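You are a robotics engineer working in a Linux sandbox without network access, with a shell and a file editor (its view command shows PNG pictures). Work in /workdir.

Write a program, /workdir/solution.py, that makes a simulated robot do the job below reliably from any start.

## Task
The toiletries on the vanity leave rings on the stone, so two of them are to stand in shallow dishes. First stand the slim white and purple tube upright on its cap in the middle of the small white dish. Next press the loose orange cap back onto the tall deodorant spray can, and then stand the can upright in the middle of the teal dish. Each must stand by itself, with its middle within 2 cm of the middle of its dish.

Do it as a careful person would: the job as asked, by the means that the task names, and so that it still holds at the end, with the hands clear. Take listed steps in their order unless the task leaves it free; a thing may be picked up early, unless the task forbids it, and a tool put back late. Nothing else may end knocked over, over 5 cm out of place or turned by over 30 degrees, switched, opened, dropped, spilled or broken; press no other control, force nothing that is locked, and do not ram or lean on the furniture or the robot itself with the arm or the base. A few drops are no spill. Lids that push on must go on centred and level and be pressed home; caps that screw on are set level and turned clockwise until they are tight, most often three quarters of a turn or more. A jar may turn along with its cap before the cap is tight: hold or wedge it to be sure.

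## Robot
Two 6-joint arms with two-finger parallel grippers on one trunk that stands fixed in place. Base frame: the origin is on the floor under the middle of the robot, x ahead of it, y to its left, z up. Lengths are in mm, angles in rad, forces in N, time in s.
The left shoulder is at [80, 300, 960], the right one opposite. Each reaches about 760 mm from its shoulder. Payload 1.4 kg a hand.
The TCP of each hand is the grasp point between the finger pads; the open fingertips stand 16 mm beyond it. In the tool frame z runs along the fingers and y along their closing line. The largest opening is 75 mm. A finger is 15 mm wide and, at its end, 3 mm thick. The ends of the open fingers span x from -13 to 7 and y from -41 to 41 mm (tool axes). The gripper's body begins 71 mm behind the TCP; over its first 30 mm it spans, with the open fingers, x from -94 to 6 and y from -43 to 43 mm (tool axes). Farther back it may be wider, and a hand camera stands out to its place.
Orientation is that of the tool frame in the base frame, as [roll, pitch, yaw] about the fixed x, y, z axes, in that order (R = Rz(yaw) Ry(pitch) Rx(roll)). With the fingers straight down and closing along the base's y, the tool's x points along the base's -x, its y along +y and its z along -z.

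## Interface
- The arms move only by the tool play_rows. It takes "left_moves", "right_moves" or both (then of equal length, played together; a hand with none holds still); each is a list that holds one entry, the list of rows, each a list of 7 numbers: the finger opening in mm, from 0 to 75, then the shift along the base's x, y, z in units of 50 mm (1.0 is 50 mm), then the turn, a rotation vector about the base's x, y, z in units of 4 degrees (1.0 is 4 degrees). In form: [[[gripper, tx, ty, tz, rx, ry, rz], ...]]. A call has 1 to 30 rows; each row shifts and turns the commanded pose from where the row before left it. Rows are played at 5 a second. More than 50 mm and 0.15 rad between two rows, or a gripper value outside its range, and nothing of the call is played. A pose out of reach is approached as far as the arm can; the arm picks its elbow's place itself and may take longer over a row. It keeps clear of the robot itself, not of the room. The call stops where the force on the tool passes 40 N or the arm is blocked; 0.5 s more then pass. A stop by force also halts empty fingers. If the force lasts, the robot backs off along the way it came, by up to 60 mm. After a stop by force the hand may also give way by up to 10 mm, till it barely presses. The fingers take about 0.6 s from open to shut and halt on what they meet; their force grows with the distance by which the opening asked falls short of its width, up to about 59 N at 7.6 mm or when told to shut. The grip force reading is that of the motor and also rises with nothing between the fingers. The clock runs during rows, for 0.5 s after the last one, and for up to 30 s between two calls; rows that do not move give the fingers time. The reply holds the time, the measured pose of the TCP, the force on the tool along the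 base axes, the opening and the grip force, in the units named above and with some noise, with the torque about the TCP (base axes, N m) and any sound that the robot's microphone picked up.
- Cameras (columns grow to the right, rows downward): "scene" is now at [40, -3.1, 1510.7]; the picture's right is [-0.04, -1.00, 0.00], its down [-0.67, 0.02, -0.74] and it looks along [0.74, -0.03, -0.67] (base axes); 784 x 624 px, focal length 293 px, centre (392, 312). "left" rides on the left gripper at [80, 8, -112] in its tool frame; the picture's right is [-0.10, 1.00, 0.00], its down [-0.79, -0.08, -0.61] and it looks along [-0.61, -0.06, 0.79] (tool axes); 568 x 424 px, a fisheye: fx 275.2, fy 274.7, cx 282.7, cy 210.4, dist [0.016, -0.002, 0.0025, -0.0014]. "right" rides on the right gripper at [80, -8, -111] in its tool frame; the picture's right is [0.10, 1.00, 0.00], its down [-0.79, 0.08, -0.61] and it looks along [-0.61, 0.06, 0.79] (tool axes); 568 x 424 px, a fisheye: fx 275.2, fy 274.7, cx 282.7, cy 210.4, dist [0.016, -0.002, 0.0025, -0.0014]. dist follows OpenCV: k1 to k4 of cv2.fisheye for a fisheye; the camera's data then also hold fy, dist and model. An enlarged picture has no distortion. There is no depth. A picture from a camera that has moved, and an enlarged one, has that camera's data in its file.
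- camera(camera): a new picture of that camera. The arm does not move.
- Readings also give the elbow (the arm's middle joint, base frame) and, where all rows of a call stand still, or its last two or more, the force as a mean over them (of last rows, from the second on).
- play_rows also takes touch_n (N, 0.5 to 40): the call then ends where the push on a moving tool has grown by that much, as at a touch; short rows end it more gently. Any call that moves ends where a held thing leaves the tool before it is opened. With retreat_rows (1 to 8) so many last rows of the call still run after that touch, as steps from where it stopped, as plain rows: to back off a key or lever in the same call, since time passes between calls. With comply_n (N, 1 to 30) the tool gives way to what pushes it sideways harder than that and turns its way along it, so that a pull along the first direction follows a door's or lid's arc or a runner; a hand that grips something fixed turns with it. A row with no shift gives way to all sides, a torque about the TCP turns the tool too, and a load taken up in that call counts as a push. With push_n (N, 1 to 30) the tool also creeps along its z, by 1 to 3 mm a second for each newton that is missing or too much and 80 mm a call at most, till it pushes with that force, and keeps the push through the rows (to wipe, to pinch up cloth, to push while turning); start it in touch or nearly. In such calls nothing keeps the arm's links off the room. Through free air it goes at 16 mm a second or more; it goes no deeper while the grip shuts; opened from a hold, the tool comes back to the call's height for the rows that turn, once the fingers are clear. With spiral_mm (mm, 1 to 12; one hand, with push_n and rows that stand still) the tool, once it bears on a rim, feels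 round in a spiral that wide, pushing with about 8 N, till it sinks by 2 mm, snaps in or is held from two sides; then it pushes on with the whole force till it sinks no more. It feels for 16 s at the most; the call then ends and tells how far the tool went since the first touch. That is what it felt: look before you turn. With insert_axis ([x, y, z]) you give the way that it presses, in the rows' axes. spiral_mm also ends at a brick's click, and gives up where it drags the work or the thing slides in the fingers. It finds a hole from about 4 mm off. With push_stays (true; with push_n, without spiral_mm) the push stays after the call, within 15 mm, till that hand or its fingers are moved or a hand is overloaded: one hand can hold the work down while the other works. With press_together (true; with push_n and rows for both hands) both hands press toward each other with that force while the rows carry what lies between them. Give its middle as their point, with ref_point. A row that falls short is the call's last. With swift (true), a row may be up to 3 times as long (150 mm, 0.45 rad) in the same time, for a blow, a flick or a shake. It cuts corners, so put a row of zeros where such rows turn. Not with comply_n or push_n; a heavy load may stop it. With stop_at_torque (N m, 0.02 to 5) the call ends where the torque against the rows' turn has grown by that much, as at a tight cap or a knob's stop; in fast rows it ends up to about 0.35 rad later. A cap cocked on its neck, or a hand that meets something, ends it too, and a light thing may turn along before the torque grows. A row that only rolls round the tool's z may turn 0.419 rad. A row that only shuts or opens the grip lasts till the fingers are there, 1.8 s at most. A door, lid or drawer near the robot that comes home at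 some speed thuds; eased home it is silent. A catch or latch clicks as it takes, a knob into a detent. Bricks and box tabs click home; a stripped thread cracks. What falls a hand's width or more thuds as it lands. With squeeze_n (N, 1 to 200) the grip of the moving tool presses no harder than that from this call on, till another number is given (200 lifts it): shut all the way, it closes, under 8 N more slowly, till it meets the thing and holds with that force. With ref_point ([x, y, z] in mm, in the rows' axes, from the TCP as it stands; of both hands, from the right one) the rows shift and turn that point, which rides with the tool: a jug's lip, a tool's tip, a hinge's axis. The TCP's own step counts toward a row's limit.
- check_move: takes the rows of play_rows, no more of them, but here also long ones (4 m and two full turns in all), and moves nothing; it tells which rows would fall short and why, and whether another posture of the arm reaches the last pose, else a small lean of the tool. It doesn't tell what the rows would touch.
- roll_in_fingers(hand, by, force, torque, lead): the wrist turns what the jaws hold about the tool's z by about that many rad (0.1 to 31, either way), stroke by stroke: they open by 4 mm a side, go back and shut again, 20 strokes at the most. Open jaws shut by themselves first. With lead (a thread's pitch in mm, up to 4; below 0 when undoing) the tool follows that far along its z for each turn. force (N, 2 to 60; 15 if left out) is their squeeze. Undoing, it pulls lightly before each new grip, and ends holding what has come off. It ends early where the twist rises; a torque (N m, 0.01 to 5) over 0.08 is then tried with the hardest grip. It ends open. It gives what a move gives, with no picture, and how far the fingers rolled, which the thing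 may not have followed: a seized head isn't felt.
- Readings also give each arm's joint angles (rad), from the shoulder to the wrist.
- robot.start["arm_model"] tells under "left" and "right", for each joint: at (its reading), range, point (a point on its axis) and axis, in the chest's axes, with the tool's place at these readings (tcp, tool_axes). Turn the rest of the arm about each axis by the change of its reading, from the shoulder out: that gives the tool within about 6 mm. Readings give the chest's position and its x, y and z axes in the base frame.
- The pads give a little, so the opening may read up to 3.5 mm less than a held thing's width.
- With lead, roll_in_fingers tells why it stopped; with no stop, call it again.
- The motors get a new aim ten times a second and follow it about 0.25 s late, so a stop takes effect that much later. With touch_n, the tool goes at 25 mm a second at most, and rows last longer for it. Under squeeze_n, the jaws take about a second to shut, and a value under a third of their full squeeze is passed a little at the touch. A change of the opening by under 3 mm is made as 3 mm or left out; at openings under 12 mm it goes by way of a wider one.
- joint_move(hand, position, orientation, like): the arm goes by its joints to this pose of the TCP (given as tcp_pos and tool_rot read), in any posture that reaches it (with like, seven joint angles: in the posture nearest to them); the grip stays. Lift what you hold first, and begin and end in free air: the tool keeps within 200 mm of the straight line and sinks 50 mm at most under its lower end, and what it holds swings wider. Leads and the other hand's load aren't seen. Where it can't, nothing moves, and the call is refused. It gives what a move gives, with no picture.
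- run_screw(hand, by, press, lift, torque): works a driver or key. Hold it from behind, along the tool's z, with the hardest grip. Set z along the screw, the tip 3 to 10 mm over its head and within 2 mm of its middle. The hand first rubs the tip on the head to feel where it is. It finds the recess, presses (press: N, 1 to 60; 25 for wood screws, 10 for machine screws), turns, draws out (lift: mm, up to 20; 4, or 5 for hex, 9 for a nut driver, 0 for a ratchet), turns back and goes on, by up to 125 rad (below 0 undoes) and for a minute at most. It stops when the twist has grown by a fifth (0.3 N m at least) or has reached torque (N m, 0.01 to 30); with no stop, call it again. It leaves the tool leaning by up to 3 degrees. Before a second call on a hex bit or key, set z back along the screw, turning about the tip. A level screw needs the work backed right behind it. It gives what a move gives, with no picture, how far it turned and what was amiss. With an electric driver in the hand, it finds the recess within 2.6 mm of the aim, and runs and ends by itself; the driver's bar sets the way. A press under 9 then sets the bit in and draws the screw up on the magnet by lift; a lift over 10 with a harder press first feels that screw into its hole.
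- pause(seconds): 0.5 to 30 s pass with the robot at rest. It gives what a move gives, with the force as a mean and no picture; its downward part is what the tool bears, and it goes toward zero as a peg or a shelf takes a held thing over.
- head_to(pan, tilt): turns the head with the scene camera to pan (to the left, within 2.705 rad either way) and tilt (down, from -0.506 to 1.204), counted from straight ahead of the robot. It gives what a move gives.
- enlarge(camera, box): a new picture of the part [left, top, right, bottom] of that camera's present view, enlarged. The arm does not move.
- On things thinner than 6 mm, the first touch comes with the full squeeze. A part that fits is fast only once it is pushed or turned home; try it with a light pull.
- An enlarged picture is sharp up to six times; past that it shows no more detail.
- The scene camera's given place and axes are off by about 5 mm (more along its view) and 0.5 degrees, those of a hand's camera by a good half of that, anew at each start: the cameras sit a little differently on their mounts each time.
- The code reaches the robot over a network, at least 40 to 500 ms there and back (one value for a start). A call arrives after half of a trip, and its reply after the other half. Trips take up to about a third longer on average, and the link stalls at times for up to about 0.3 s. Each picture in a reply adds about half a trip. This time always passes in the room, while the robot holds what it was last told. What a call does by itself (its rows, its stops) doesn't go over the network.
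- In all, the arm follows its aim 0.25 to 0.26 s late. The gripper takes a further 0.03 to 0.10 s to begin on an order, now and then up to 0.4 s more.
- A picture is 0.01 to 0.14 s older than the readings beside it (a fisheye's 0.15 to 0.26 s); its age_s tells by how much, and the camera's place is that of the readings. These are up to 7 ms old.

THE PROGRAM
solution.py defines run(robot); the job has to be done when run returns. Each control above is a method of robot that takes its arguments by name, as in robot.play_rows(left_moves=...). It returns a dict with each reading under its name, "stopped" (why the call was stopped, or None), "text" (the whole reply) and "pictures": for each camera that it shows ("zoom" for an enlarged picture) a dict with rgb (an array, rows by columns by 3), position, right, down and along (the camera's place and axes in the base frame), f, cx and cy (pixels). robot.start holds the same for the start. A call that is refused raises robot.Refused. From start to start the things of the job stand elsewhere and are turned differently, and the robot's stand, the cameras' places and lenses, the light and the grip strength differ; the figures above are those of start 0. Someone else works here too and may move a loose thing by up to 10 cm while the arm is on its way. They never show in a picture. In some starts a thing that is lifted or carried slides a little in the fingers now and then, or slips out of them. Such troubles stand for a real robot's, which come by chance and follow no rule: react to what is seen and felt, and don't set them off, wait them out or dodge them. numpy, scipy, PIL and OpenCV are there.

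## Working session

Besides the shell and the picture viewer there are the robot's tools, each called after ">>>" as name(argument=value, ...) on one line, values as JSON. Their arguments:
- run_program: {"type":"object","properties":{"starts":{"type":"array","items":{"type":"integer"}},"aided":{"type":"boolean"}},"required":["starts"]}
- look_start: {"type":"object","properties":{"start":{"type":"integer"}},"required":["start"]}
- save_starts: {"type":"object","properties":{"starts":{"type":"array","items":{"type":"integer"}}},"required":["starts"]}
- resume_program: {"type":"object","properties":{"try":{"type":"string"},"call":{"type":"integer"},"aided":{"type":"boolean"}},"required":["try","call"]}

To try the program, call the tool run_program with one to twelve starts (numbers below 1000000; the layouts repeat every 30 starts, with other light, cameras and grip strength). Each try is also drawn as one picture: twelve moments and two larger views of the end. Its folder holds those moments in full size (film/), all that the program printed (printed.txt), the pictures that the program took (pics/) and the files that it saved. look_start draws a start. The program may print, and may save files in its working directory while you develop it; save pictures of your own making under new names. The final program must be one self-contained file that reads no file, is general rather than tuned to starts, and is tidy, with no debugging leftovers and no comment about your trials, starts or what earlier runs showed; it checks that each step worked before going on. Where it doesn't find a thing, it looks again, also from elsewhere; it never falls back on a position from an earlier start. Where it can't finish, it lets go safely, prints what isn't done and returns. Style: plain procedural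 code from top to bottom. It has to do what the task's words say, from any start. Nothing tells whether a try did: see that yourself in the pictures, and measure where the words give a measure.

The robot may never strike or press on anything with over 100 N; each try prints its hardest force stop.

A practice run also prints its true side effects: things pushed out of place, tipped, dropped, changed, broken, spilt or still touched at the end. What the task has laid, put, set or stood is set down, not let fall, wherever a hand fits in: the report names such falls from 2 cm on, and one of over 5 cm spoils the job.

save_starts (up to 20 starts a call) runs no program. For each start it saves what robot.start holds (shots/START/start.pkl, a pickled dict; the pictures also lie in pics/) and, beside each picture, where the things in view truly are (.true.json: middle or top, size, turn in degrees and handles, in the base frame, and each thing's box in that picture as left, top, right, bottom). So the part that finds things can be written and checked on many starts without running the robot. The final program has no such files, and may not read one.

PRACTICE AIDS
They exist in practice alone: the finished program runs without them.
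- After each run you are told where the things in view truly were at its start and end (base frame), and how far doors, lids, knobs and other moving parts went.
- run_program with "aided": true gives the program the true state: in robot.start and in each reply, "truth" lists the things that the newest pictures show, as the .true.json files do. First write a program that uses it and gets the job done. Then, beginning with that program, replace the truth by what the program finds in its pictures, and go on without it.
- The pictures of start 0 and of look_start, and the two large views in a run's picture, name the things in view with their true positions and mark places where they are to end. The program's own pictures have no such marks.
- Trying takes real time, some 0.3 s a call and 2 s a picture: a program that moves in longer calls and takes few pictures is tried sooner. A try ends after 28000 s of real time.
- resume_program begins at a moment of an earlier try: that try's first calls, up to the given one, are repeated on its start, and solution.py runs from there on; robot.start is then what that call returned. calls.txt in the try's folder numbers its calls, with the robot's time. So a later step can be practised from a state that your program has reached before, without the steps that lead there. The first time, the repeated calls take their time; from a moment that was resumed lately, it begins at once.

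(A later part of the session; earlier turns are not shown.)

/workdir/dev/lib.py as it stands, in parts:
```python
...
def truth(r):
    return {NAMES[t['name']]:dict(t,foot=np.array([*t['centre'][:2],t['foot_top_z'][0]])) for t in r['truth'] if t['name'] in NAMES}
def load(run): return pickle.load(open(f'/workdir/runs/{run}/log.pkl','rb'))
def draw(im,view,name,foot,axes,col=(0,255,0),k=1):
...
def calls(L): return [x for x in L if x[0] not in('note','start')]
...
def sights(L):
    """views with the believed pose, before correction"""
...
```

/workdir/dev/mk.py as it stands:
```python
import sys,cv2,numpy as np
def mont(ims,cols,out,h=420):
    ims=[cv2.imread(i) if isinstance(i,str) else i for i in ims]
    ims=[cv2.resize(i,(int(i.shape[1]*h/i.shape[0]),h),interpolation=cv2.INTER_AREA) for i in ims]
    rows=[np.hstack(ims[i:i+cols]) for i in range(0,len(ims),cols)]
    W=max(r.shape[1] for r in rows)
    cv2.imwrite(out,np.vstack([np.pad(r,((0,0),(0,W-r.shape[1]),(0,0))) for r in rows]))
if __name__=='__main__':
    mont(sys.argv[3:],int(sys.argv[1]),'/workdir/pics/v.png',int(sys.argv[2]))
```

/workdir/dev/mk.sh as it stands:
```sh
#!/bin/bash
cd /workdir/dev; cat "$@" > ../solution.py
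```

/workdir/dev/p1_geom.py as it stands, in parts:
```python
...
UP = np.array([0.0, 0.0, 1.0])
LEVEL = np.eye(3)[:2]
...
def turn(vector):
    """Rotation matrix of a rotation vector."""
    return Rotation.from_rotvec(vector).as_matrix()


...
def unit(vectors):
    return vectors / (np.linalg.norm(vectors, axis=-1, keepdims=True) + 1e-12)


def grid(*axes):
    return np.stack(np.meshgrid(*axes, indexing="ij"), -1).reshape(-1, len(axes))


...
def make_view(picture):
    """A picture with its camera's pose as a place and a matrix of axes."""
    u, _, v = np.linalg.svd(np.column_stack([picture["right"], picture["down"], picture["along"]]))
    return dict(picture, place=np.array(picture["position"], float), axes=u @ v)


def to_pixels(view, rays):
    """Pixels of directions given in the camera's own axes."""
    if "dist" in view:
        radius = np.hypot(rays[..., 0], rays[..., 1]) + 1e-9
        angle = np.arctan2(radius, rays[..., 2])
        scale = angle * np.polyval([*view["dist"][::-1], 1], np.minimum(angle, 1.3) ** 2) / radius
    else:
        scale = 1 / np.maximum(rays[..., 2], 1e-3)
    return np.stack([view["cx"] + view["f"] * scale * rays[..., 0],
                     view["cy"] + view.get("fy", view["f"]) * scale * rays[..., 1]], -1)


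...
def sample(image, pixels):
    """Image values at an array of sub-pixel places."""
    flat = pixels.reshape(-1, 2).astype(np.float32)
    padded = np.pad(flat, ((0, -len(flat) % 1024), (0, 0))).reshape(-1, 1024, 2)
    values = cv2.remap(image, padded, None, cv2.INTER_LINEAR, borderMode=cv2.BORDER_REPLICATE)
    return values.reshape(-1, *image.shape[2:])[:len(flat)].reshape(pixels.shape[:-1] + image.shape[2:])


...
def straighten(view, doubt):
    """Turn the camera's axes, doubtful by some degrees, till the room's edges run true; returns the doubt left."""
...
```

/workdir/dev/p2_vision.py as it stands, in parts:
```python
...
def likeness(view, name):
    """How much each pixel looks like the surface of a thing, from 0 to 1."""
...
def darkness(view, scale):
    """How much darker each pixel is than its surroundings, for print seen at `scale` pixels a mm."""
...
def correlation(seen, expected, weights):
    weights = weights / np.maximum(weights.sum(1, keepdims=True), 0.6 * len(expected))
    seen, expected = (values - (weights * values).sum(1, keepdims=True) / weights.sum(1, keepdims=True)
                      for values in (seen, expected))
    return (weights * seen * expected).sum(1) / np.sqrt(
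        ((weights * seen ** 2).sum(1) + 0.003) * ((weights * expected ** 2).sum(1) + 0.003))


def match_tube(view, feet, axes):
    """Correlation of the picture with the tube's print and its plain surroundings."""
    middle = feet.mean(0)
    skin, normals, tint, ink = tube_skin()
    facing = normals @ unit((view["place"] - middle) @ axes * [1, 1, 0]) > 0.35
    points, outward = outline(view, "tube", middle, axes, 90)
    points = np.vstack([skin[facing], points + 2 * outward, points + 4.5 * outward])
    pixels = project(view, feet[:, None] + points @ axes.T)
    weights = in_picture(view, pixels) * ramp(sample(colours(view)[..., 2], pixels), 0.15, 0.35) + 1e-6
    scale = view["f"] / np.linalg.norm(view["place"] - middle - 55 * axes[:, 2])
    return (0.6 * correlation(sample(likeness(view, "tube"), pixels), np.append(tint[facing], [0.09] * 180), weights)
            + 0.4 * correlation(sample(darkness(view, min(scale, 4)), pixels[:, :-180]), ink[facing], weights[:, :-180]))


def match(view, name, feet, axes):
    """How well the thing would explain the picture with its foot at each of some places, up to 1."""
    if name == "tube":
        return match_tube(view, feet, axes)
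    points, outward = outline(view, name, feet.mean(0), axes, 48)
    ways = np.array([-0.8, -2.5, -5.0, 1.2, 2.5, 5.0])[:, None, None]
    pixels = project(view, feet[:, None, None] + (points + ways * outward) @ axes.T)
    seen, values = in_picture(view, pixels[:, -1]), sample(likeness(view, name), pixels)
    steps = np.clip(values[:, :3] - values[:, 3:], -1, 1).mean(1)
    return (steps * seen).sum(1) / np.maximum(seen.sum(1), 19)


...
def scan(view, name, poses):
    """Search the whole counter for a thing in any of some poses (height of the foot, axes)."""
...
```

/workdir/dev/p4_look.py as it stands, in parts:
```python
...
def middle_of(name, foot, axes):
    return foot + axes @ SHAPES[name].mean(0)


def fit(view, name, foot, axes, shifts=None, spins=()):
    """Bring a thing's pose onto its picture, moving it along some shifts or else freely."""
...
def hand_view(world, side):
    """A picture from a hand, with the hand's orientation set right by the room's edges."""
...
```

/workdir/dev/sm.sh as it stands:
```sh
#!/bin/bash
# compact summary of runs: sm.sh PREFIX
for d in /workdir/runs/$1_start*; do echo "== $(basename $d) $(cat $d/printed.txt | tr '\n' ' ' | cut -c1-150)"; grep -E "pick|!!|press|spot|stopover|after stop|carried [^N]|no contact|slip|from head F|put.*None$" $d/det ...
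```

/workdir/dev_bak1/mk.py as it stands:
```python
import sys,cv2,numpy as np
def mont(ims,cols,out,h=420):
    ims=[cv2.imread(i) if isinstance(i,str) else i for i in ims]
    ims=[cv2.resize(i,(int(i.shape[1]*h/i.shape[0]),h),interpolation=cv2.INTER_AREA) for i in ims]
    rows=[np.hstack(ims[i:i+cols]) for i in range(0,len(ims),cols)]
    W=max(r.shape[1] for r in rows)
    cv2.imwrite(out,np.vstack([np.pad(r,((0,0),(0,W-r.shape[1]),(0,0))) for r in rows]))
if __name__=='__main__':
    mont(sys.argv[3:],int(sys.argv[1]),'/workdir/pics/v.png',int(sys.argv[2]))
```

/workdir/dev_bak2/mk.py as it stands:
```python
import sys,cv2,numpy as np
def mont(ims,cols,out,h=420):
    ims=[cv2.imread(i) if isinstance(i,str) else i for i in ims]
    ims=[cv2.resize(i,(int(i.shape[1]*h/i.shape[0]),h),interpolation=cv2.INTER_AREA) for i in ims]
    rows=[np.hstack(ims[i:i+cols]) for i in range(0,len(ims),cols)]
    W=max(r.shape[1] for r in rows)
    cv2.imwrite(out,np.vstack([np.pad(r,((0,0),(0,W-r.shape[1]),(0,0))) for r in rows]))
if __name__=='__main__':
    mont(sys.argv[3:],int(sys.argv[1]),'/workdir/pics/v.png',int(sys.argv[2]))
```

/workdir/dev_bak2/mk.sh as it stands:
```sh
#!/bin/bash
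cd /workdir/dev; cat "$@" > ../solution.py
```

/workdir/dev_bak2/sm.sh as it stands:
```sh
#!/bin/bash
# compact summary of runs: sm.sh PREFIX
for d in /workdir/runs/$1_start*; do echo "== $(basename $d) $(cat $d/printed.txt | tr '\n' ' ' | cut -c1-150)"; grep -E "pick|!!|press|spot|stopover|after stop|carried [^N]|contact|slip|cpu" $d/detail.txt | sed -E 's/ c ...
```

View /workdir/pics/v.png

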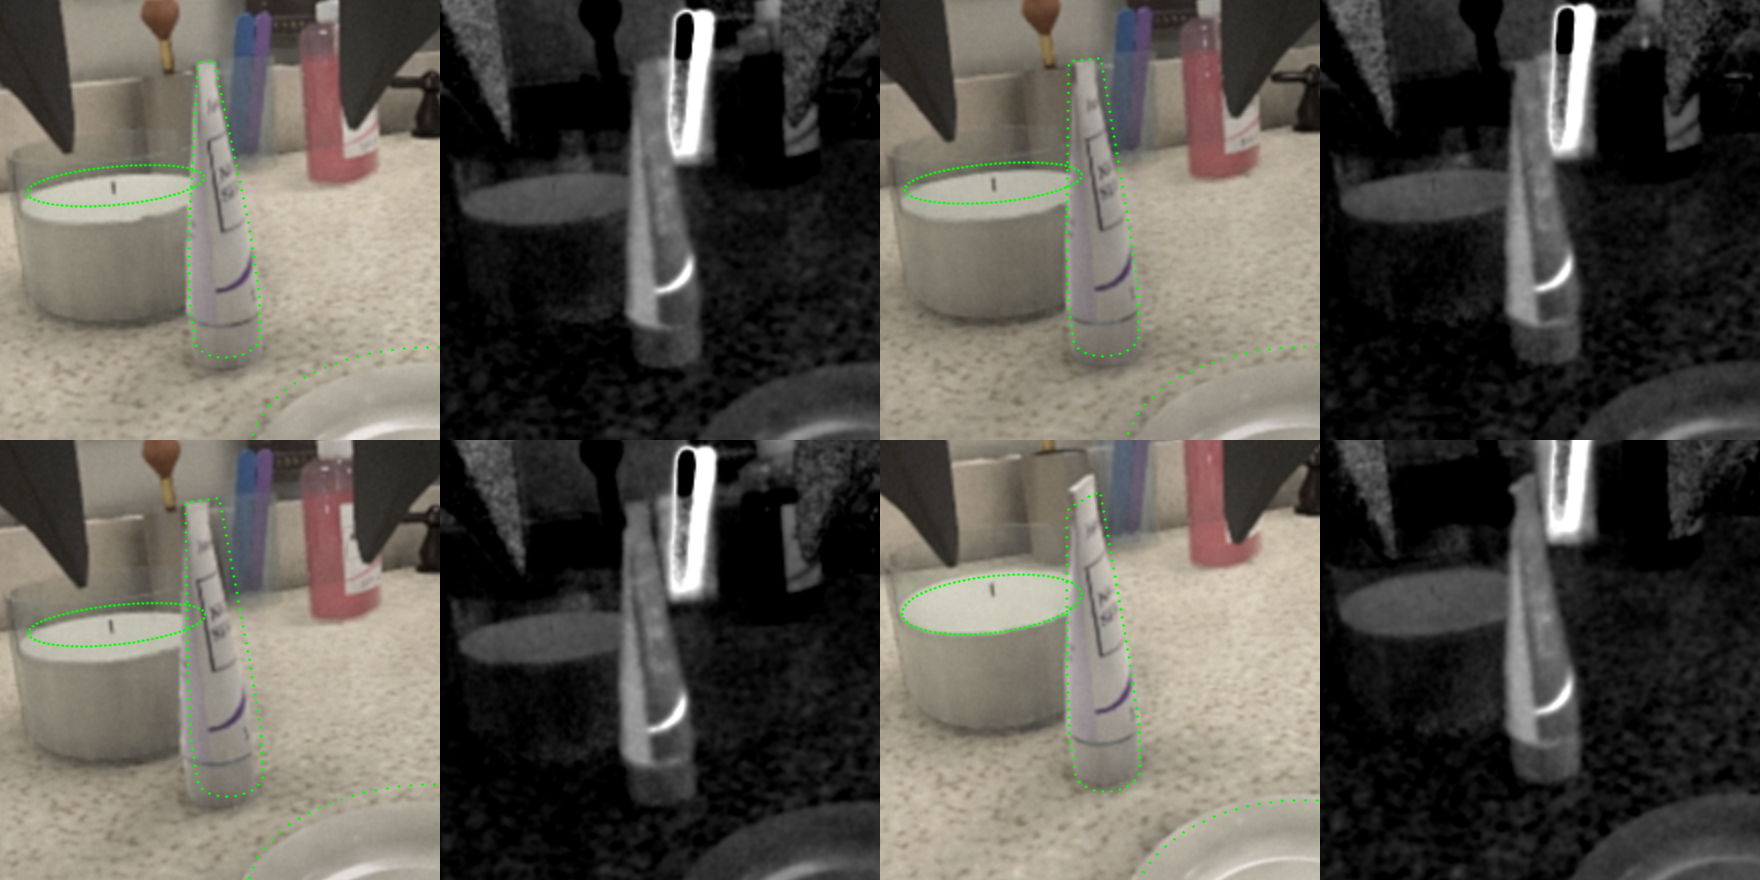

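```bash
cd /workdir/dev && cat > t27.py <<'E'
from lib import *
import lib,os
from multiprocessing import Pool
src=open('p2_vision.py').read()
def variant(cap,ring):
    s=src[src.index('def match_tube'):src.index('def match(')]
    s=s.replace('sample(likeness(view, "tube"), pixels)','np.minimum(sample(likeness(view, "tube"), pixels), np.append(tint[facing] + %g, [%g] * 180))'%(cap,ring))
    exec(s,lib.__dict__)
def job(run):
    L=load(run); out=[]
    for n,w,side,target,T in list(sights(L))[:5]:
        if target!='tube': continue
        v=hand_view(w,side); f,A=w['things']['tube']; row=[]
        for cap,ring in ((9,9),(9,0.3),(0.3,0.3),(0.3,0.22)):
            variant(cap,ring)
            s,seen,_=lib.fit(v,'tube',f,A); ray=unit(middle_of('tube',f,A)-v['place'])
            fake=[]
            for d in ([0,60,0],[0,-60,0],[50,40,0],[50,-40,0]):
                E=f+d+grid(*[np.arange(-16,17,4.)]*3); m=lib.match(v,'tube',E,A)
                fake.append(lib.fit(v,'tube',E[m.argmax()],A)[0])
            row+=[s,(seen-f)@ray,max(fake)]
        out.append(row)
    return out
runs=[r for r in sorted(os.listdir('/workdir/runs')) if r>='016' and os.path.exists(f'/workdir/runs/{r}/log.pkl')]
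with Pool(os.cpu_count()) as p: R=p.map(job,runs)
np.set_printoptions(precision=2)
print(np.array(R[runs.index('018_start103')]))
A=np.array(sum(R,[])); print(len(A)); print(np.percentile(A,[0,10,50,90,100],axis=0))
E
nproc; time OMP_NUM_THREADS=1 python3 t27.py
```

```text
2
[[ 0.47  0.63  0.43  0.58 -0.63  0.38  0.59  3.75  0.39  0.61  3.75  0.43]
 [ 0.48  0.62  0.37  0.59  0.62  0.45  0.6   6.25  0.47  0.61  2.5   0.52]
 [ 0.51 13.12  0.39  0.59 -1.87  0.42  0.59  3.12  0.42  0.61  3.12  0.46]
 [ 0.56  5.62  0.33  0.59  5.    0.46  0.6   5.    0.47  0.61  9.37  0.5 ]
 [ 0.43 18.12  0.46  0.56 21.87  0.55  0.56 22.5   0.56  0.58 22.5   0.6 ]]
50
[[  0.43 -16.87   0.26   0.56 -16.87   0.3    0.56 -16.87   0.29   0.58 -16.87   0.32]
 [  0.6   -2.69   0.35   0.6   -1.87   0.41   0.61  -0.69   0.42   0.61  -0.69   0.43]
 [  0.7    3.75   0.58   0.72   3.75   0.6    0.72   4.37   0.6    0.73   4.37   0.61]
 [  0.78  13.81   0.73   0.79  15.69   0.75   0.79  15.69   0.74   0.79  16.25   0.76]
 [  0.81  18.12   0.78   0.82  21.87   0.81   0.82  22.5    0.79   0.83  22.5    0.8 ]]
real	1m11.997s
user	2m14.351s
sys	0m5.582s
```

```bash
cd /workdir/dev && python3 - <<'E'
s=open('p2_vision.py').read()
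old=s[s.index('    return (0.6 * correlation('):s.index('def match(')]
new='''    blueness = sample(likeness(view, "tube"), pixels)
    blueness[:, -180:] = np.minimum(blueness[:, -180:], 0.3)
    return (0.6 * correlation(blueness, np.append(tint[facing], [0.09] * 180), weights)
            + 0.4 * correlation(sample(darkness(view, min(scale, 4)), pixels[:, :-180]), ink[facing], weights[:, :-180]))


'''
open('p2_vision.py','w').write(s.replace(old,new))
E
cat > t28.py <<'E'
# survey regression: best tube score and best elsewhere, on logged overviews
from lib import *
import os
from multiprocessing import Pool
def views(L):
    T={}
    for j,x in enumerate(L):
        if x[0]!='note' and 'truth' in x[2]: T.update(truth(x[2]))
        if x[0]=='enlarge' and L[j-1][0]=='camera':
            sc=make_view(L[j-1][2]['pictures']['scene']); A0=sc['axes']; straighten(sc,0.7)
            v=make_view(x[2]['pictures']['zoom']); v['axes']=sc['axes']@A0.T@v['axes']
            yield v,dict(T)
def job(run):
    out=[]; V=list(views(load(run)))
    for v,T in V[:1]+V[1:][-1:]:
        if 'tube' not in T: continue
        t=time.time()
        S=scan(v,'tube',[(0,turn(UP*a)) for a in np.radians(np.arange(0,360,24))])
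        near=[s for s in S if np.linalg.norm((s[1]-T['tube']['foot'])[:2])<30]; far=[s for s in S if np.linalg.norm((s[1]-T['tube']['foot'])[:2])>=30]
        b=lambda X:max([fit(v,'tube',f,A,LEVEL)[:2] for _,f,A in X[:3]],key=lambda t:t[0],default=(0,np.zeros(3)))
        out.append((run,b(near)[0],b(far)[0],b(far)[1]-T['white dish']['foot'],time.time()-t))
    return out
if __name__=='__main__':
  runs=[r for r in sorted(os.listdir('/workdir/runs')) if r>=sys.argv[1] and os.path.exists(f'/workdir/runs/{r}/log.pkl')]
  with Pool(2) as p:
    for o in p.map(job,runs): print(o[0][0],' | '.join('%.2f %.2f %s %.1fs'%x[1:] for x in o))
E
OMP_NUM_THREADS=1 python3 t28.py 015
```

```text
015_start0 0.76 0.53 [ 5.2 72.8  0. ] 2.4s | 0.73 0.57 [ -16.2 -305.8    0. ] 2.0s
015_start1 0.61 0.52 [ 258.  -265.8    0. ] 3.0s | 0.58 0.49 [304.2 268.8   0. ] 3.0s
015_start2 0.70 0.56 [ 328.5 -224.     0. ] 2.2s | 0.70 0.50 [299.5 217.5   0. ] 2.0s
015_start25 0.75 0.53 [ 397.2 -156.     0. ] 2.9s | 0.36 0.65 [105.2 281.2   0. ] 5.7s
015_start3 0.79 0.46 [190.8 151.5   0. ] 2.7s | 0.70 0.53 [ 114.8 -310.5    0. ] 2.6s
015_start5 0.77 0.52 [312.8 220.2   0. ] 2.8s | 0.78 0.51 [314.8 219.5   0. ] 2.7s
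016_start1 0.61 0.50 [294.8 221.8   0. ] 3.1s | 0.60 0.49 [295. 222.   0.] 2.9s
016_start25 0.75 0.55 [ 397.2 -155.8    0. ] 2.9s | 0.39 0.63 [140.8 185.    0. ] 6.5s
016_start5 0.77 0.52 [315.2 218.8   0. ] 3.0s | 0.77 0.53 [313.2 218.8   0. ] 3.2s
016_start7 0.81 0.49 [294.2 207.8   0. ] 2.3s | 0.76 0.49 [293.8 207.2   0. ] 2.0s
017_start1 0.60 0.51 [ 258.5 -265.2    0. ] 2.7s
017_start25 0.75 0.54 [ 397.2 -156.8    0. ] 2.7s
017_start5 0.78 0.55 [ 114.5 -308.8    0. ] 3.0s
017_start63 0.81 0.49 [187.2 146.    0. ] 3.0s
017_start71 0.79 0.41 [241.5 199.    0. ] 2.4s
017_start72 0.79 0.50 [ 229. -298.    0.] 1.8s
018_start100 0.81 0.57 [ 111.5 -291.     0. ] 2.5s | 0.76 0.40 [247.2 243.    0. ] 2.3s
018_start101 0.78 0.45 [-41.  143.2   0. ] 3.9s | 0.76 0.42 [214.2  26.8   0. ] 4.1s
018_start102 0.81 0.55 [ 222.  -294.5    0. ] 3.0s | 0.78 0.47 [293.8 216.2   0. ] 3.0s
018_start103 0.65 0.48 [ 156.  -268.5    0. ] 2.9s | 0.65 0.47 [ 156.5 -269.     0. ] 2.9s
018_start104 0.79 0.46 [ 18.2 136.8   0. ] 2.3s | 0.73 0.45 [292.5 213.8   0. ] 2.2s
018_start105 0.74 0.50 [ 34.2 177.8   0. ] 3.7s | 0.75 0.49 [34.8  3.   0. ] 3.5s
```

```bash
cd /workdir/dev && python3 - <<'E'
s=open('p2_vision.py').read()
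s=s.replace('''    blueness[:, -180:] = np.minimum(blueness[:, -180:], 0.3)
''','''    if "dist" in view:
        blueness[:, -180:] = np.minimum(blueness[:, -180:], 0.3)
''')
open('p2_vision.py','w').write(s)
E
OMP_NUM_THREADS=1 python3 t28.py 016 | cut -c1-100; ./mk.sh p[1-6]_*.py dbg.py
```

```text
016_start1 0.60 0.45 [ 207.8 -231.8    0. ] 3.3s | 0.60 0.45 [ 284.8 -204.     0. ] 3.0s
016_start25 0.75 0.46 [ 331.5 -254.5    0. ] 3.0s | 0.39 0.48 [-47.5 113.    0. ] 6.8s
016_start5 0.77 0.44 [ 112.2 -310.     0. ] 3.2s | 0.77 0.44 [ 303.2 -211.2    0. ] 3.4s
016_start7 0.81 0.43 [ 131.5 -329.2    0. ] 2.3s | 0.76 0.42 [  53.  -390.2    0. ] 2.2s
017_start1 0.60 0.47 [ 202.5 -228.2    0. ] 2.9s
017_start25 0.75 0.45 [ 331.5 -255.     0. ] 2.9s
017_start5 0.77 0.46 [ 300.8 -210.5    0. ] 3.3s
017_start63 0.81 0.38 [ 282.8 -180.5    0. ] 3.2s
017_start71 0.79 0.36 [-48.8  12.8   0. ] 2.5s
017_start72 0.79 0.48 [ 170.5 -261.     0. ] 2.0s
018_start100 0.80 0.47 [ 111.  -291.8    0. ] 2.6s | 0.75 0.38 [  39.  -418.5    0. ] 2.4s
018_start101 0.78 0.39 [-46.8   6.2   0. ] 4.0s | 0.74 0.36 [  43.5 -421.     0. ] 4.1s
018_start102 0.81 0.48 [ 221.5 -296.5    0. ] 3.2s | 0.77 0.40 [  41.8 -420.     0. ] 3.0s
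018_start103 0.63 0.45 [ 155.5 -268.2    0. ] 2.8s | 0.63 0.44 [ 155.8 -268.5    0. ] 2.9s
018_start104 0.79 0.44 [ 18.5 137.2   0. ] 2.1s | 0.73 0.36 [ 51. 393.   0.] 2.0s
018_start105 0.74 0.41 [-45.8   5.2   0. ] 3.6s | 0.75 0.39 [31.5  2.8  0. ] 3.5s
```

>>> run_program(starts=[133,106,107,108,109,110,111,112])

```text
start 133: the program ran to its end; ended at 387 s after 194 calls; force stops 0; side effects: none; picture: runs/019_start133/film.png
truly, at the start (base frame, mm): night serum middle [623.0, 28.0, 950.0], turned -30.0 degrees; shell dish middle [520.0, 20.0, 906.0], turned 0.0 degrees; deodorant spray middle [638.0, -213.0, 986.0], turned 169.0 degrees; ring dish middle [530.0, -110.0, 908.0], turned 0.0 degrees; deodorant cap middle [600.0, 210.0, 914.0], turned 0.0 degrees; dental tape lid middle [614.0, -8.0, 748.0], turned to -0.0 degrees (shut 0.0, open 120.0); top vanity drawer middle [643.0, -9.0, 765.0], slid to 0.0 (shut 0.0, open 390.0); jar candle middle [710.0, 48.0, 932.0], turned 0.0 degrees; hand soap middle [812.0, 255.0, 971.0], turned -50.0 degrees
truly, at the end (base frame, mm): night serum middle [521.0, 20.0, 957.0], turned -46.0 degrees; shell dish middle [520.0, 20.0, 906.0], turned 0.0 degrees; deodorant spray middle [532.0, -112.0, 993.0], turned -173.0 degrees; ring dish middle [530.0, -110.0, 908.0], turned 0.0 degrees; deodorant cap middle [532.0, -112.0, 1072.0], turned -31.0 degrees
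truly, parts that move: dental tape lid turns from 0 (shut) to 120 (open) degrees: -0 at the start, -0 to -0 on the way, -0 at the end; top vanity drawer slides from 0 (shut) to 390 (open) mm: 0 at the start, 0 to 0 on the way, 0 at the end; hand soap pump slides from 0 (shut) to 14 (open) mm: -0 at the start, -0 to -0 on the way, -0 at the end; rose hand wash pump slides from 0 (shut) to 14 (open) mm: -0 at the start, -0 to -0 on the way, -0 at the end; middle vanity drawer slides from 0 (shut) to 390 (open) mm: 0 at the start, 0 to 0 on the way, 0 at the end; right sink hot tap turns from 0 (shut) to 80 (open) degrees: 0 at the start, 0 to 0 on the way, 0 at the end; left sink cold tap turns from 0 (shut) to 80 (open) degrees: 0 at the start, 0 to 0 on the way, 0 at the end
All done.

start 106: the program ran to its end; ended at 506 s after 279 calls; force stops 0; side effects: none; picture: runs/019_start106/film.png
truly, at the start (base frame, mm): night serum middle [615.0, 154.0, 950.0], turned -171.0 degrees; shell dish middle [520.0, 20.0, 906.0], turned 0.0 degrees; deodorant spray middle [668.0, -156.0, 986.0], turned -126.0 degrees; ring dish middle [530.0, -110.0, 908.0], turned 0.0 degrees; deodorant cap middle [600.0, 210.0, 914.0], turned 0.0 degrees; top vanity drawer middle [643.0, -9.0, 765.0], slid to 0.0 (shut 0.0, open 390.0); jar candle middle [710.0, 48.0, 932.0], turned 0.0 degrees; hand soap middle [812.0, 255.0, 971.0], turned -50.0 degrees
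truly, at the end (base frame, mm): night serum middle [523.0, 17.0, 957.0], turned -160.0 degrees; shell dish middle [520.0, 20.0, 906.0], turned 0.0 degrees; deodorant spray middle [529.0, -108.0, 993.0], turned -116.0 degrees; ring dish middle [530.0, -110.0, 908.0], turned 0.0 degrees; deodorant cap middle [529.0, -108.0, 1072.0], turned -32.0 degrees
truly, parts that move: top vanity drawer slides from 0 (shut) to 390 (open) mm: 0 at the start, 0 to 0 on the way, 0 at the end; dental tape lid turns from 0 (shut) to 120 (open) degrees: -0 at the start, -0 to -0 on the way, -0 at the end; hand soap pump slides from 0 (shut) to 14 (open) mm: -0 at the start, -0 to -0 on the way, -0 at the end; left sink cold tap turns from 0 (shut) to 80 (open) degrees: 0 at the start, 0 to 0 on the way, 0 at the end; rose hand wash pump slides from 0 (shut) to 14 (open) mm: -0 at the start, -0 to -0 on the way, -0 at the end; middle vanity drawer slides from 0 (shut) to 390 (open) mm: 0 at the start, 0 to 0 on the way, 0 at the end; right sink hot tap turns from 0 (shut) to 80 (open) degrees: 0 at the start, 0 to 0 on the way, 0 at the end
All done.

start 107: the program ran to its end; ended at 200 s after 111 calls; force stops 0; side effects: none; picture: runs/019_start107/film.png
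truly, at the start (base frame, mm): night serum middle [553.0, -25.0, 950.0], turned 22.0 degrees; shell dish middle [470.0, -30.0, 906.0], turned 0.0 degrees; deodorant spray middle [576.0, -184.0, 986.0], turned -92.0 degrees; ring dish middle [480.0, -160.0, 908.0], turned 0.0 degrees; deodorant cap middle [550.0, 160.0, 914.0], turned 0.0 degrees; top vanity drawer middle [593.0, -59.0, 765.0], slid to 0.0 (shut 0.0, open 390.0)
truly, at the end (base frame, mm): night serum middle [470.0, -33.0, 957.0], turned 3.0 degrees; shell dish middle [470.0, -30.0, 906.0], turned 0.0 degrees; deodorant spray middle [486.0, -155.0, 993.0], turned -87.0 degrees; ring dish middle [478.0, -160.0, 908.0], turned -2.0 degrees; deodorant cap middle [486.0, -155.0, 1072.0], turned -29.0 degrees
truly, parts that move: top vanity drawer slides from 0 (shut) to 390 (open) mm: 0 at the start, 0 to 0 on the way, 0 at the end; rose hand wash pump slides from 0 (shut) to 14 (open) mm: -0 at the start, -0 to -0 on the way, -0 at the end; hand soap pump slides from 0 (shut) to 14 (open) mm: -0 at the start, -0 to -0 on the way, -0 at the end; middle vanity drawer slides from 0 (shut) to 390 (open) mm: 0 at the start, 0 to 0 on the way, 0 at the end; left sink cold tap turns from 0 (shut) to 80 (open) degrees: 0 at the start, 0 to 0 on the way, 0 at the end; right sink hot tap turns from 0 (shut) to 80 (open) degrees: 0 at the start, 0 to 0 on the way, 0 at the end
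All done.

start 108: the program ran to its end; ended at 301 s after 169 calls; force stops 0; side effects: none; picture: runs/019_start108/film.png
truly, at the start (base frame, mm): night serum middle [474.0, 197.0, 950.0], turned 177.0 degrees; shell dish middle [470.0, 20.0, 906.0], turned 0.0 degrees; deodorant spray middle [597.0, -138.0, 986.0], turned -167.0 degrees; ring dish middle [480.0, -110.0, 908.0], turned 0.0 degrees; deodorant cap middle [550.0, 210.0, 914.0], turned 0.0 degrees; top vanity drawer middle [593.0, -9.0, 765.0], slid to 0.0 (shut 0.0, open 390.0); jar candle middle [660.0, 48.0, 932.0], turned 0.0 degrees
truly, at the end (base frame, mm): night serum middle [467.0, 17.0, 957.0], turned 155.0 degrees; shell dish middle [470.0, 20.0, 906.0], turned 0.0 degrees; deodorant spray middle [484.0, -106.0, 993.0], turned -159.0 degrees; ring dish middle [480.0, -110.0, 908.0], turned 0.0 degrees; deodorant cap middle [484.0, -106.0, 1072.0], turned -34.0 degrees
truly, parts that move: top vanity drawer slides from 0 (shut) to 390 (open) mm: 0 at the start, 0 to 0 on the way, 0 at the end; hand soap pump slides from 0 (shut) to 14 (open) mm: -0 at the start, -0 to -0 on the way, -0 at the end; left sink cold tap turns from 0 (shut) to 80 (open) degrees: 0 at the start, 0 to 0 on the way, 0 at the end; rose hand wash pump slides from 0 (shut) to 14 (open) mm: -0 at the start, -0 to -0 on the way, -0 at the end; right sink hot tap turns from 0 (shut) to 80 (open) degrees: 0 at the start, 0 to 0 on the way, 0 at the end; middle vanity drawer slides from 0 (shut) to 390 (open) mm: 0 at the start, 0 to 0 on the way, 0 at the end; dental tape lid turns from 0 (shut) to 120 (open) degrees: -0 at the start, -0 to -0 on the way, -0 at the end
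All done.

start 109: the program ran to its end; ended at 315 s after 167 calls; force stops 0; side effects: none; picture: runs/019_start109/film.png
truly, at the start (base frame, mm): night serum middle [623.0, 53.0, 950.0], turned -146.0 degrees; shell dish middle [520.0, -30.0, 906.0], turned 0.0 degrees; deodorant spray middle [691.0, -229.0, 986.0], turned -106.0 degrees; ring dish middle [530.0, -160.0, 908.0], turned 0.0 degrees; deodorant cap middle [600.0, 160.0, 914.0], turned 0.0 degrees; top vanity drawer middle [643.0, -59.0, 765.0], slid to 0.0 (shut 0.0, open 390.0); hand soap middle [812.0, 205.0, 971.0], turned -50.0 degrees; jar candle middle [710.0, -2.0, 932.0], turned 0.0 degrees
truly, at the end (base frame, mm): night serum middle [525.0, -32.0, 957.0], turned -158.0 degrees; shell dish middle [520.0, -30.0, 906.0], turned 0.0 degrees; deodorant spray middle [535.0, -154.0, 993.0], turned -91.0 degrees; ring dish middle [530.0, -160.0, 908.0], turned 0.0 degrees; deodorant cap middle [535.0, -154.0, 1072.0], turned -35.0 degrees
truly, parts that move: top vanity drawer slides from 0 (shut) to 390 (open) mm: 0 at the start, 0 to 0 on the way, 0 at the end; dental tape lid turns from 0 (shut) to 120 (open) degrees: -0 at the start, -0 to -0 on the way, -0 at the end; hand soap pump slides from 0 (shut) to 14 (open) mm: -0 at the start, -0 to -0 on the way, -0 at the end; rose hand wash pump slides from 0 (shut) to 14 (open) mm: -0 at the start, -0 to -0 on the way, -0 at the end; middle vanity drawer slides from 0 (shut) to 390 (open) mm: 0 at the start, 0 to 0 on the way, 0 at the end; right sink hot tap turns from 0 (shut) to 80 (open) degrees: 0 at the start, 0 to 0 on the way, 0 at the end; left sink cold tap turns from 0 (shut) to 80 (open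) degrees: 0 at the start, 0 to 0 on the way, 0 at the end
All done.

start 110: the program ran to its end; ended at 293 s after 139 calls; force stops 0; side effects: none; picture: runs/019_start110/film.png
truly, at the start (base frame, mm): night serum middle [614.0, 83.0, 950.0], turned -90.0 degrees; shell dish middle [470.0, -30.0, 906.0], turned 0.0 degrees; deodorant spray middle [655.0, -201.0, 986.0], turned 12.0 degrees; ring dish middle [480.0, -160.0, 908.0], turned 0.0 degrees; deodorant cap middle [550.0, 160.0, 914.0], turned 0.0 degrees; top vanity drawer middle [593.0, -59.0, 765.0], slid to 0.0 (shut 0.0, open 390.0)
truly, at the end (base frame, mm): night serum middle [474.0, -39.0, 957.0], turned -93.0 degrees; shell dish middle [470.0, -30.0, 906.0], turned 0.0 degrees; deodorant spray middle [482.0, -158.0, 993.0], turned 25.0 degrees; ring dish middle [480.0, -160.0, 908.0], turned 0.0 degrees; deodorant cap middle [482.0, -158.0, 1072.0], turned -33.0 degrees
truly, parts that move: top vanity drawer slides from 0 (shut) to 390 (open) mm: 0 at the start, 0 to 0 on the way, 0 at the end; hand soap pump slides from 0 (shut) to 14 (open) mm: -0 at the start, -0 to -0 on the way, -0 at the end; left sink cold tap turns from 0 (shut) to 80 (open) degrees: 0 at the start, 0 to 0 on the way, 0 at the end; rose hand wash pump slides from 0 (shut) to 14 (open) mm: -0 at the start, -0 to -0 on the way, -0 at the end; middle vanity drawer slides from 0 (shut) to 390 (open) mm: 0 at the start, 0 to 0 on the way, 0 at the end; right sink hot tap turns from 0 (shut) to 80 (open) degrees: 0 at the start, 0 to 0 on the way, 0 at the end
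All done.

start 111: the program ran to its end; ended at 323 s after 169 calls; force stops 0; side effects: none; picture: runs/019_start111/film.png
truly, at the start (base frame, mm): night serum middle [608.0, 125.0, 950.0], turned 103.0 degrees; shell dish middle [570.0, 20.0, 906.0], turned 0.0 degrees; deodorant spray middle [636.0, -210.0, 986.0], turned -98.0 degrees; ring dish middle [580.0, -110.0, 908.0], turned 0.0 degrees; deodorant cap middle [650.0, 210.0, 914.0], turned 0.0 degrees; top vanity drawer middle [693.0, -9.0, 765.0], slid to 0.0 (shut 0.0, open 390.0); jar candle middle [760.0, 48.0, 932.0], turned 0.0 degrees
truly, at the end (base frame, mm): night serum middle [573.0, 17.0, 957.0], turned 93.0 degrees; shell dish middle [570.0, 20.0, 906.0], turned 0.0 degrees; deodorant spray middle [584.0, -107.0, 993.0], turned -84.0 degrees; ring dish middle [580.0, -110.0, 908.0], turned 0.0 degrees; deodorant cap middle [584.0, -107.0, 1072.0], turned -37.0 degrees
truly, parts that move: top vanity drawer slides from 0 (shut) to 390 (open) mm: 0 at the start, 0 to 0 on the way, 0 at the end; dental tape lid turns from 0 (shut) to 120 (open) degrees: -0 at the start, -0 to -0 on the way, -0 at the end; hand soap pump slides from 0 (shut) to 14 (open) mm: -0 at the start, -0 to -0 on the way, -0 at the end; rose hand wash pump slides from 0 (shut) to 14 (open) mm: -0 at the start, -0 to -0 on the way, -0 at the end; middle vanity drawer slides from 0 (shut) to 390 (open) mm: 0 at the start, 0 to 0 on the way, 0 at the end; right sink hot tap turns from 0 (shut) to 80 (open) degrees: 0 at the start, 0 to 0 on the way, 0 at the end; left sink cold tap turns from 0 (shut) to 80 (open) degrees: 0 at the start, 0 to 0 on the way, 0 at the end
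All done.

start 112: the program ran to its end; ended at 244 s after 139 calls; force stops 0; side effects: none; picture: runs/019_start112/film.png
truly, at the start (base frame, mm): night serum middle [607.0, 142.0, 950.0], turned -69.0 degrees; shell dish middle [520.0, 20.0, 906.0], turned 0.0 degrees; deodorant spray middle [470.0, -221.0, 986.0], turned -85.0 degrees; ring dish middle [530.0, -110.0, 908.0], turned 0.0 degrees; deodorant cap middle [600.0, 210.0, 914.0], turned 0.0 degrees; jar candle middle [710.0, 48.0, 932.0], turned 0.0 degrees; top vanity drawer middle [643.0, -9.0, 765.0], slid to 0.0 (shut 0.0, open 390.0); hand soap middle [812.0, 255.0, 971.0], turned -50.0 degrees
truly, at the end (base frame, mm): night serum middle [522.0, 19.0, 957.0], turned -53.0 degrees; shell dish middle [520.0, 20.0, 906.0], turned 0.0 degrees; deodorant spray middle [532.0, -110.0, 993.0], turned -74.0 degrees; ring dish middle [530.0, -110.0, 908.0], turned 0.0 degrees; deodorant cap middle [532.0, -110.0, 1072.0], turned -39.0 degrees
truly, parts that move: top vanity drawer slides from 0 (shut) to 390 (open) mm: 0 at the start, 0 to 0 on the way, 0 at the end; dental tape lid turns from 0 (shut) to 120 (open) degrees: -0 at the start, -0 to -0 on the way, -0 at the end; hand soap pump slides from 0 (shut) to 14 (open) mm: -0 at the start, -0 to -0 on the way, -0 at the end; left sink cold tap turns from 0 (shut) to 80 (open) degrees: 0 at the start, 0 to 0 on the way, 0 at the end; rose hand wash pump slides from 0 (shut) to 14 (open) mm: -0 at the start, -0 to -0 on the way, -0 at the end; middle vanity drawer slides from 0 (shut) to 390 (open) mm: 0 at the start, 0 to 0 on the way, 0 at the end
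All done.
```

```bash
cd /workdir/dev && cp -r /workdir/dev /workdir/dev_bak3; sed -i 's/| cut -c1-130 |/| sed -E "s, room [0-9]+,,; s, yaw -?[0-9]+,,; s,True .*,," | grep -v "heard: snap" | cut -c1-130 |/' sm.sh; ./sm.sh 019; grep -v "found" /workdir/runs/019_start106/detail.txt | head -40 | cut -c1-200
```

```text
== 019_start106 All done. 
7 pick tube left pitch 44;38 stopover None;38 can spot [ -23.8 -247.8 0. ];38 pick can right pitch 30;67 stopover [-23.7 116.2 0. ];67 pick cap left pitch 38;97 pick cap right pitch 38;133 !! ['stopped in row 4 (right hand): the arm was blocked; the commanded pose is now the measured one'];134 load after stop cap gap 47.90;156 !! ['stopped in row 4 (right hand): the arm was blocked; the commanded pose is now the measured one'];157 load after stop cap gap 47.20;185 !! ['stopped in row 4 (right hand): the arm was blocked; the commanded pose is now the measured one'];186 load after stop cap gap 47.20;188 !! ["right hand out of reach, approached as far as the arm can: row 16 (row 16: the arm can't take that pose from t"];188 load carried out of reach cap gap 47.20;205 pick cap right pitch 38;238 pressed 17.50 ;244 pick capped can right pitch 30;
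== 019_start107 All done. 
7 pick tube right pitch 44;38 pick cap right pitch 34;70 pressed 17.50 ;76 pick capped can right pitch 30;
== 019_start108 All done. 
7 pick tube left pitch 44;39 stopover None;39 can spot [ -22.4 -248.8 0. ];39 pick can right pitch 30;66 stopover [-22. 115.3 0. ];66 pick cap left pitch 38;97 pick cap right pitch 38;132 pressed 17.50 ;138 pick capped can right pitch 30;
== 019_start109 All done. 
7 pick tube left pitch 44;39 stopover None;39 can spot [ -24.3 -247. 0. ];39 pick can right pitch 30;69 stopover [-24.3 117. 0. ];69 pick cap left pitch 38;100 pick cap right pitch 38;129 pressed 15.00 ;135 pick capped can right pitch 30;
== 019_start110 All done. 
7 pick tube left pitch 44;43 stopover None;43 can spot [ -24.5 -246.8 0. ];43 pick can right pitch 30;72 pick cap right pitch 38;102 pressed 17.50 ;108 pick capped can right pitch 30;
== 019_start111 All done. 
7 pick tube left pitch 44;38 stopover None;38 can spot [ -24.8 -246.9 0. ];38 pick can right pitch 30;66 stopover [-24.7 104.1 0. ];66 pick cap left pitch 38;96 pick cap right pitch 38;128 pressed 17.50 ;134 pick capped can right pitch 30;
== 019_start112 All done. 
7 pick tube left pitch 44;37 stopover [-24.3 117. 0. ];37 pick cap left pitch 38;67 pick cap right pitch 38;100 pressed 15.00 ;106 pick capped can right pitch 30;
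== 019_start133 All done. 
7 pick tube left pitch 44;22 pick tube left pitch 38;57 stopover None;57 can spot [ -24.6 -246.8 0. ];57 pick can right pitch 30;86 stopover [-24.7 130.1 0. ];86 pick cap left pitch 38;116 pick cap right pitch 38;156 pressed 25.00 ;162 pick capped can right pitch 30;
7 pick tube left cost 31 room 18 pitch 44 yaw -43 open 75 way 88
9  sight left tube shift [3.6 4.5 2. ] teal  0.72 [-0.9  0.7 -0.1] candl 0.72 [-3.8  6.2  3.3] white 0.82 [-0.8 -1.1 -0. ] can 0.67 [ 0.9 -9.3 -4.5] tube 0.73 [ 2.9 -3.2 -3.3]
13  sight left tube shift [ 3.3  4.1 -0.9] teal  0.72 [  2.1 -14.1  -4.5] candl 0.50 [-3.8  7.7  2. ] white 0.87 [-0.1 -1.4 -0.7] cap 0.98 [-3.2  2.9  2.7] can 0.53 [ 1.6 -6.6 -5.8] tube 0.74 [-2.6  2
15  sight left tube shift [ 3.3  4.4 -1. ] teal  0.62 [  5.1 -24.4  -4.7] candl 0.20 [-5.5  9.7  0.5] white 0.89 [ 0.2 -2.9 -0.9] cap 0.97 [-3.1  2.5  1. ] can 0.41 [ 2.9 -6.2 -5.4] tube 0.72 [ 1.1 -1
18 load held tube gap 26.60
19 load lifted tube gap 26.60
19 put white dish left cost 2 room 18 pitch 44 yaw -31 open 56 way 52
20 load carried None tube gap 26.60
21  sight left white dish shift [ 2.3  1.4 -3.7] teal  0.69 [ 0.9 -0.3 -0.3] candl 0.99 [-13.    2.5   1.5] white 0.61 [ 0.4 -0.2 -0.2] can 0.21 [ 7.1 -8.5 -2. ]
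21 load seen tube 0.77 [0. 0. 0.]
23 load above tube gap 26.60 belief-goal [ 0.1  0.3 28.7]
32 lower [ 2.   0.3  2.5  1.9  0.9  1.9  1.7 -0.1] contact [ 3.5 -2.6 -0.5]
33 load down tube gap 26.60
34 load let go tube gap 55.40
38 stopover None
38 can spot [ -23.8 -247.8    0. ]
38 pick can right cost 22 room 67 pitch 30 yaw 13 open 75 way 37
40  sight right can shift [ 2.7 -8.5 -9.6] candl 0.90 [ -9.4 -11.1   3.3] can 0.75 [ 0.1  0.  -0. ]
45  sight right can shift [ 3.5 -7.1 -9.9] candl 0.95 [ -7.3 -10.7   2.1] can 0.73 [-0.3 -0.1  0.1]
47  sight right can shift [  3.7  -6.1 -12. ] candl 0.99 [ -5.9 -11.8  -0. ] can 0.78 [-0.6 -0.2  0.3]
50 load held can gap 48.20
51 load lifted can gap 48.20
51 put None right cost 0 room 82 pitch 30 yaw 9 open 75 way 37
52 load carried None can gap 48.20
53  sight right None shift [ 1.2 -3.9 -9.7] teal  0.80 [ 1.5  0.1 -1.3] candl 0.92 [-2.6 -6.6 -1.3] white 0.20 [ 5.9  5.2 -3. ] cap 0.51 [14.4 20.4 -6.9] tube 0.74 [ 1.9  0.6 -1. ]
53 load seen can 0.72 [0.3 0.3 1.1]
55 load above can gap 48.20 belief-goal [ 0.4 -0.3 19.8]
61 lower [ 3.6  3.3  0.9 -0.1  0.3] contact [1.5 0.7 2.9]
62 load down can gap 47.90
63 load let go can gap 73.10
67 stopover [-23.7 116.2   0. ]
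67 pick cap left cost 23 room 19 pitch 38 yaw -9 open 75 way 46
69  sight left cap shift [ 3.9  3.6 -0.9] candl 0.96 [-15.2  12.6   2.1] white 0.37 [ 2.3 -2.3 -0.4] cap 0.98 [ 0.3 -0.1 -0.1] tube 0.77 [-1.2  2.4  0.4]
72  sight left cap shift [ 3.2  4.9 -1.5] candl 0.48 [ 21.9 -20.5  -0.7] white 0.35 [  6.  -27.7  -5.3] cap 0.92 [ 0.5 -0.1 -0.1] tube 0.78 [-2.6  6.1  2.2]
74  sight left cap shift [ 2.8  5.7 -1.5] candl 0.14 [16.  -8.5  2.3] cap 0.95 [ 0.4 -0.1 -0. ]
79 load held cap gap 43.90
80 load lifted cap gap 43.90
80 put None left cost 7 room 13 pitch 38 yaw -21 open 75 way 46
81 load carried None cap gap 43.90
82  sight left None shift [ 1.9  7.8 -2. ] teal  0.55 [  9.  -15.7  -1.8] candl 0.00 [-5.9  3.2  2.7] white 0.47 [ 12.4 -17.7  -4. ] can 0.52 [-4.   5.9  1.4] tube 0.80 [0.6 1.9 0.8]
```

```bash
cd /workdir/dev && grep -v "found" /workdir/runs/019_start106/detail.txt | awk '$1>=106 && $1<=240' | cut -c1-180; python3 - <<'E'
from lib import *
L=load('019_start106'); C=calls(L)
for n in range(130,135):
    k,a,r=C[n-1]; print(n,k,np.array(a.get('right_moves',[[0]])[0][0])*[1,50,50,50,4,4,4] if 'right_moves' in a else '',len(a.get('right_moves',[[]])[0]),r.get('right_tcp_pos'),r.get('right_wrist_force'),r.get('right_joint angles'))
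E
```

```text
109 load held cap gap 43.60
110 load lifted cap gap 43.60
110 put can right cost 0 room 136 pitch 38 yaw 8 open 75 way 46
112 load carried None cap gap 43.60
113  sight right can shift [ 2.  -6.8 -9.3] candl 0.84 [-3.8 -9.1 -0. ] white 0.34 [ -8.6 -17.3  12.1] can 0.60 [-0.6 -0.   0.7] tube 0.74 [ 2.6  1.  -4.6]
113 load seen cap 0.82 [7.  2.3 0.2]
114 load above cap gap 43.60 belief-goal [-0.3 -0.6 44.2]
121 lower [ 3.5  1.8  1.7  1.3  1.2 -0.1] contact [ 0.9 -0.   0.2]
133 !! ['stopped in row 4 (right hand): the arm was blocked; the commanded pose is now the measured one']
134 load after stop cap gap 47.90
135 put can right cost 0 room 150 pitch 38 yaw 8 open 75 way 46
136 load carried None cap gap 47.90
137  sight right can shift [ -5.1 -11.7  -1.3] teal  0.92 [-3.9 -5.6  4.2] candl 0.82 [-11.2 -13.5   8.4] white 0.39 [ -8.8 -14.5  13.2] can 0.64 [ 0.6  0.2 -0.7] tube 0.74 [-2.2 -
137 load seen cap 0.83 [-3.3 -1.9 16.6]
139 load above cap gap 47.90 belief-goal [-0.1 -0.5 43.9]
144 lower [ 0.6 -2.9  1.3  1. ] contact [ 2.7 -0.6  9.7]
156 !! ['stopped in row 4 (right hand): the arm was blocked; the commanded pose is now the measured one']
157 load after stop cap gap 47.20
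158 put can right cost 0 room 149 pitch 38 yaw 8 open 75 way 46
159 load carried None cap gap 47.20
160  sight right can shift [ -1.8 -11.   -4.2] teal  0.94 [-1.4 -4.2  2. ] candl 0.82 [-11.7 -14.    7.7] white 0.27 [-0.5 -1.6 -0.3] can 0.63 [-0.2  0.   0.2] tube 0.73 [-1.   0.1
160 load seen cap 0.79 [-8.7 -0.9 23.5]
164 load above cap gap 47.20 belief-goal [-0.5  0.5 43.7]
173 lower [ 1.1  0.3  0.1  5.   0.5  0.4 -0.  -0.1] contact [ 1.8 -1.3  6.4]
185 !! ['stopped in row 4 (right hand): the arm was blocked; the commanded pose is now the measured one']
186 load after stop cap gap 47.20
187 put None right cost 0 room 20 pitch 38 yaw 44 open 75 way 46
188 !! ["right hand out of reach, approached as far as the arm can: row 16 (row 16: the arm can't take that pose from t"]
188 load carried out of reach cap gap 47.20
189  sight right None shift [ -2.8 -11.1  -7.2] candl 0.84 [-9.1 -4.  12.8]
189 load seen cap 0.73 [-0.8  0.9 19.8]
193 load above cap gap 47.20 belief-goal [ 0.3  1.2 19. ]
198 lower [ 0.1 -0.   0.2 -0.1] contact [ 3.4  4.4 15.1]
199 load down cap gap 47.20
200 load let go cap gap 74.90
205 pick cap right cost 24 room 19 pitch 38 yaw 45 open 75 way 85
208  sight right cap shift [  3.8  -7.6 -11. ] candl 0.70 [ 1.   2.4 -0.9] cap 0.99 [-0.4 -0.4  0.3] tube 0.86 [ 1.5  0.1 -0.1]
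212  sight right cap shift [  1.8  -6.  -12. ] candl 0.65 [16.5  7.8 -3.6] white 0.41 [-11.1  -0.3  16.3] cap 0.99 [ 0.4  0.3 -0.5] tube 0.83 [ 2.2  0.  -0.1]
214  sight right cap shift [-1.6 -7.8 -9.8] candl 0.18 [12.4  5.8  1.5] white 0.57 [11.8 10.7 -1.6] cap 0.93 [ 1.3  1.  -0.5] tube 0.78 [-4.9 -2.1  3.5]
219 load held cap gap 43.90
220 load lifted cap gap 43.90
220 put can right cost 0 room 138 pitch 38 yaw 9 open 75 way 46
222 load carried None cap gap 43.90
223  sight right can shift [-0.7 -5.7 -9.6] candl 0.82 [-6.7 -8.6  1. ] white 0.33 [ -9.  -15.7  11.4] can 0.62 [-0.4 -0.   0.5] tube 0.76 [ 2.4  5.3 -6.1]
223 load seen cap 0.79 [-0.5  0.4  2.7]
224 load above cap gap 43.90 belief-goal [-0.2  0.7 44.3]
230 lower [1.9 3.8 2.4 1.  0.4] contact [ 1.9 -0.3 -0.7]
238 !! ['heard: snap']
238 pressed 17.50 True [0.98, 0.31, 16.05] [-2.7 -0.6 -7.7]
239 load down cap gap 47.90
240 load let go cap gap 73.10
130 play_rows [ 0.  -6.7 -1.1 -6.7 -0.3  2.1 -0. ] 4 [497.4, -228.1, 1070.8] [0.2, -1.2, 16.5] [0.159, -0.003, 0.0, 1.737, 0.443, 1.557, -0.002]
131 play_rows [ 0.  -7.  -1.3 -7.7 -0.3  1.9 -0. ] 4 [497.7, -228.1, 1066.1] [2.1, 0.3, 19.8] [0.159, 0.003, 0.0, 1.744, 0.438, 1.559, -0.002]
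132 play_rows [ 0.  -7.5 -1.3 -7.9 -0.3  1.8 -0. ] 4 [498.0, -228.3, 1064.8] [2.6, 1.2, 25.5] [0.157, 0.0, 0.0, 1.754, 0.426, 1.559, -0.002]
133 play_rows [ 0.  -7.4 -1.3 -5.5 -0.3  1.9 -0. ] 4 [511.0, -225.4, 1088.5] [-2.3, -1.1, 1.6] [0.159, -0.023, 0.0, 1.77, 0.312, 1.555, 0.0]
134 play_rows [0. 0. 0. 0. 0. 0. 0.] 5 [506.1, -226.5, 1082.3] [-1.3, 0.0, 0.8] [0.159, -0.023, 0.0, 1.77, 0.346, 1.557, 0.0]
```

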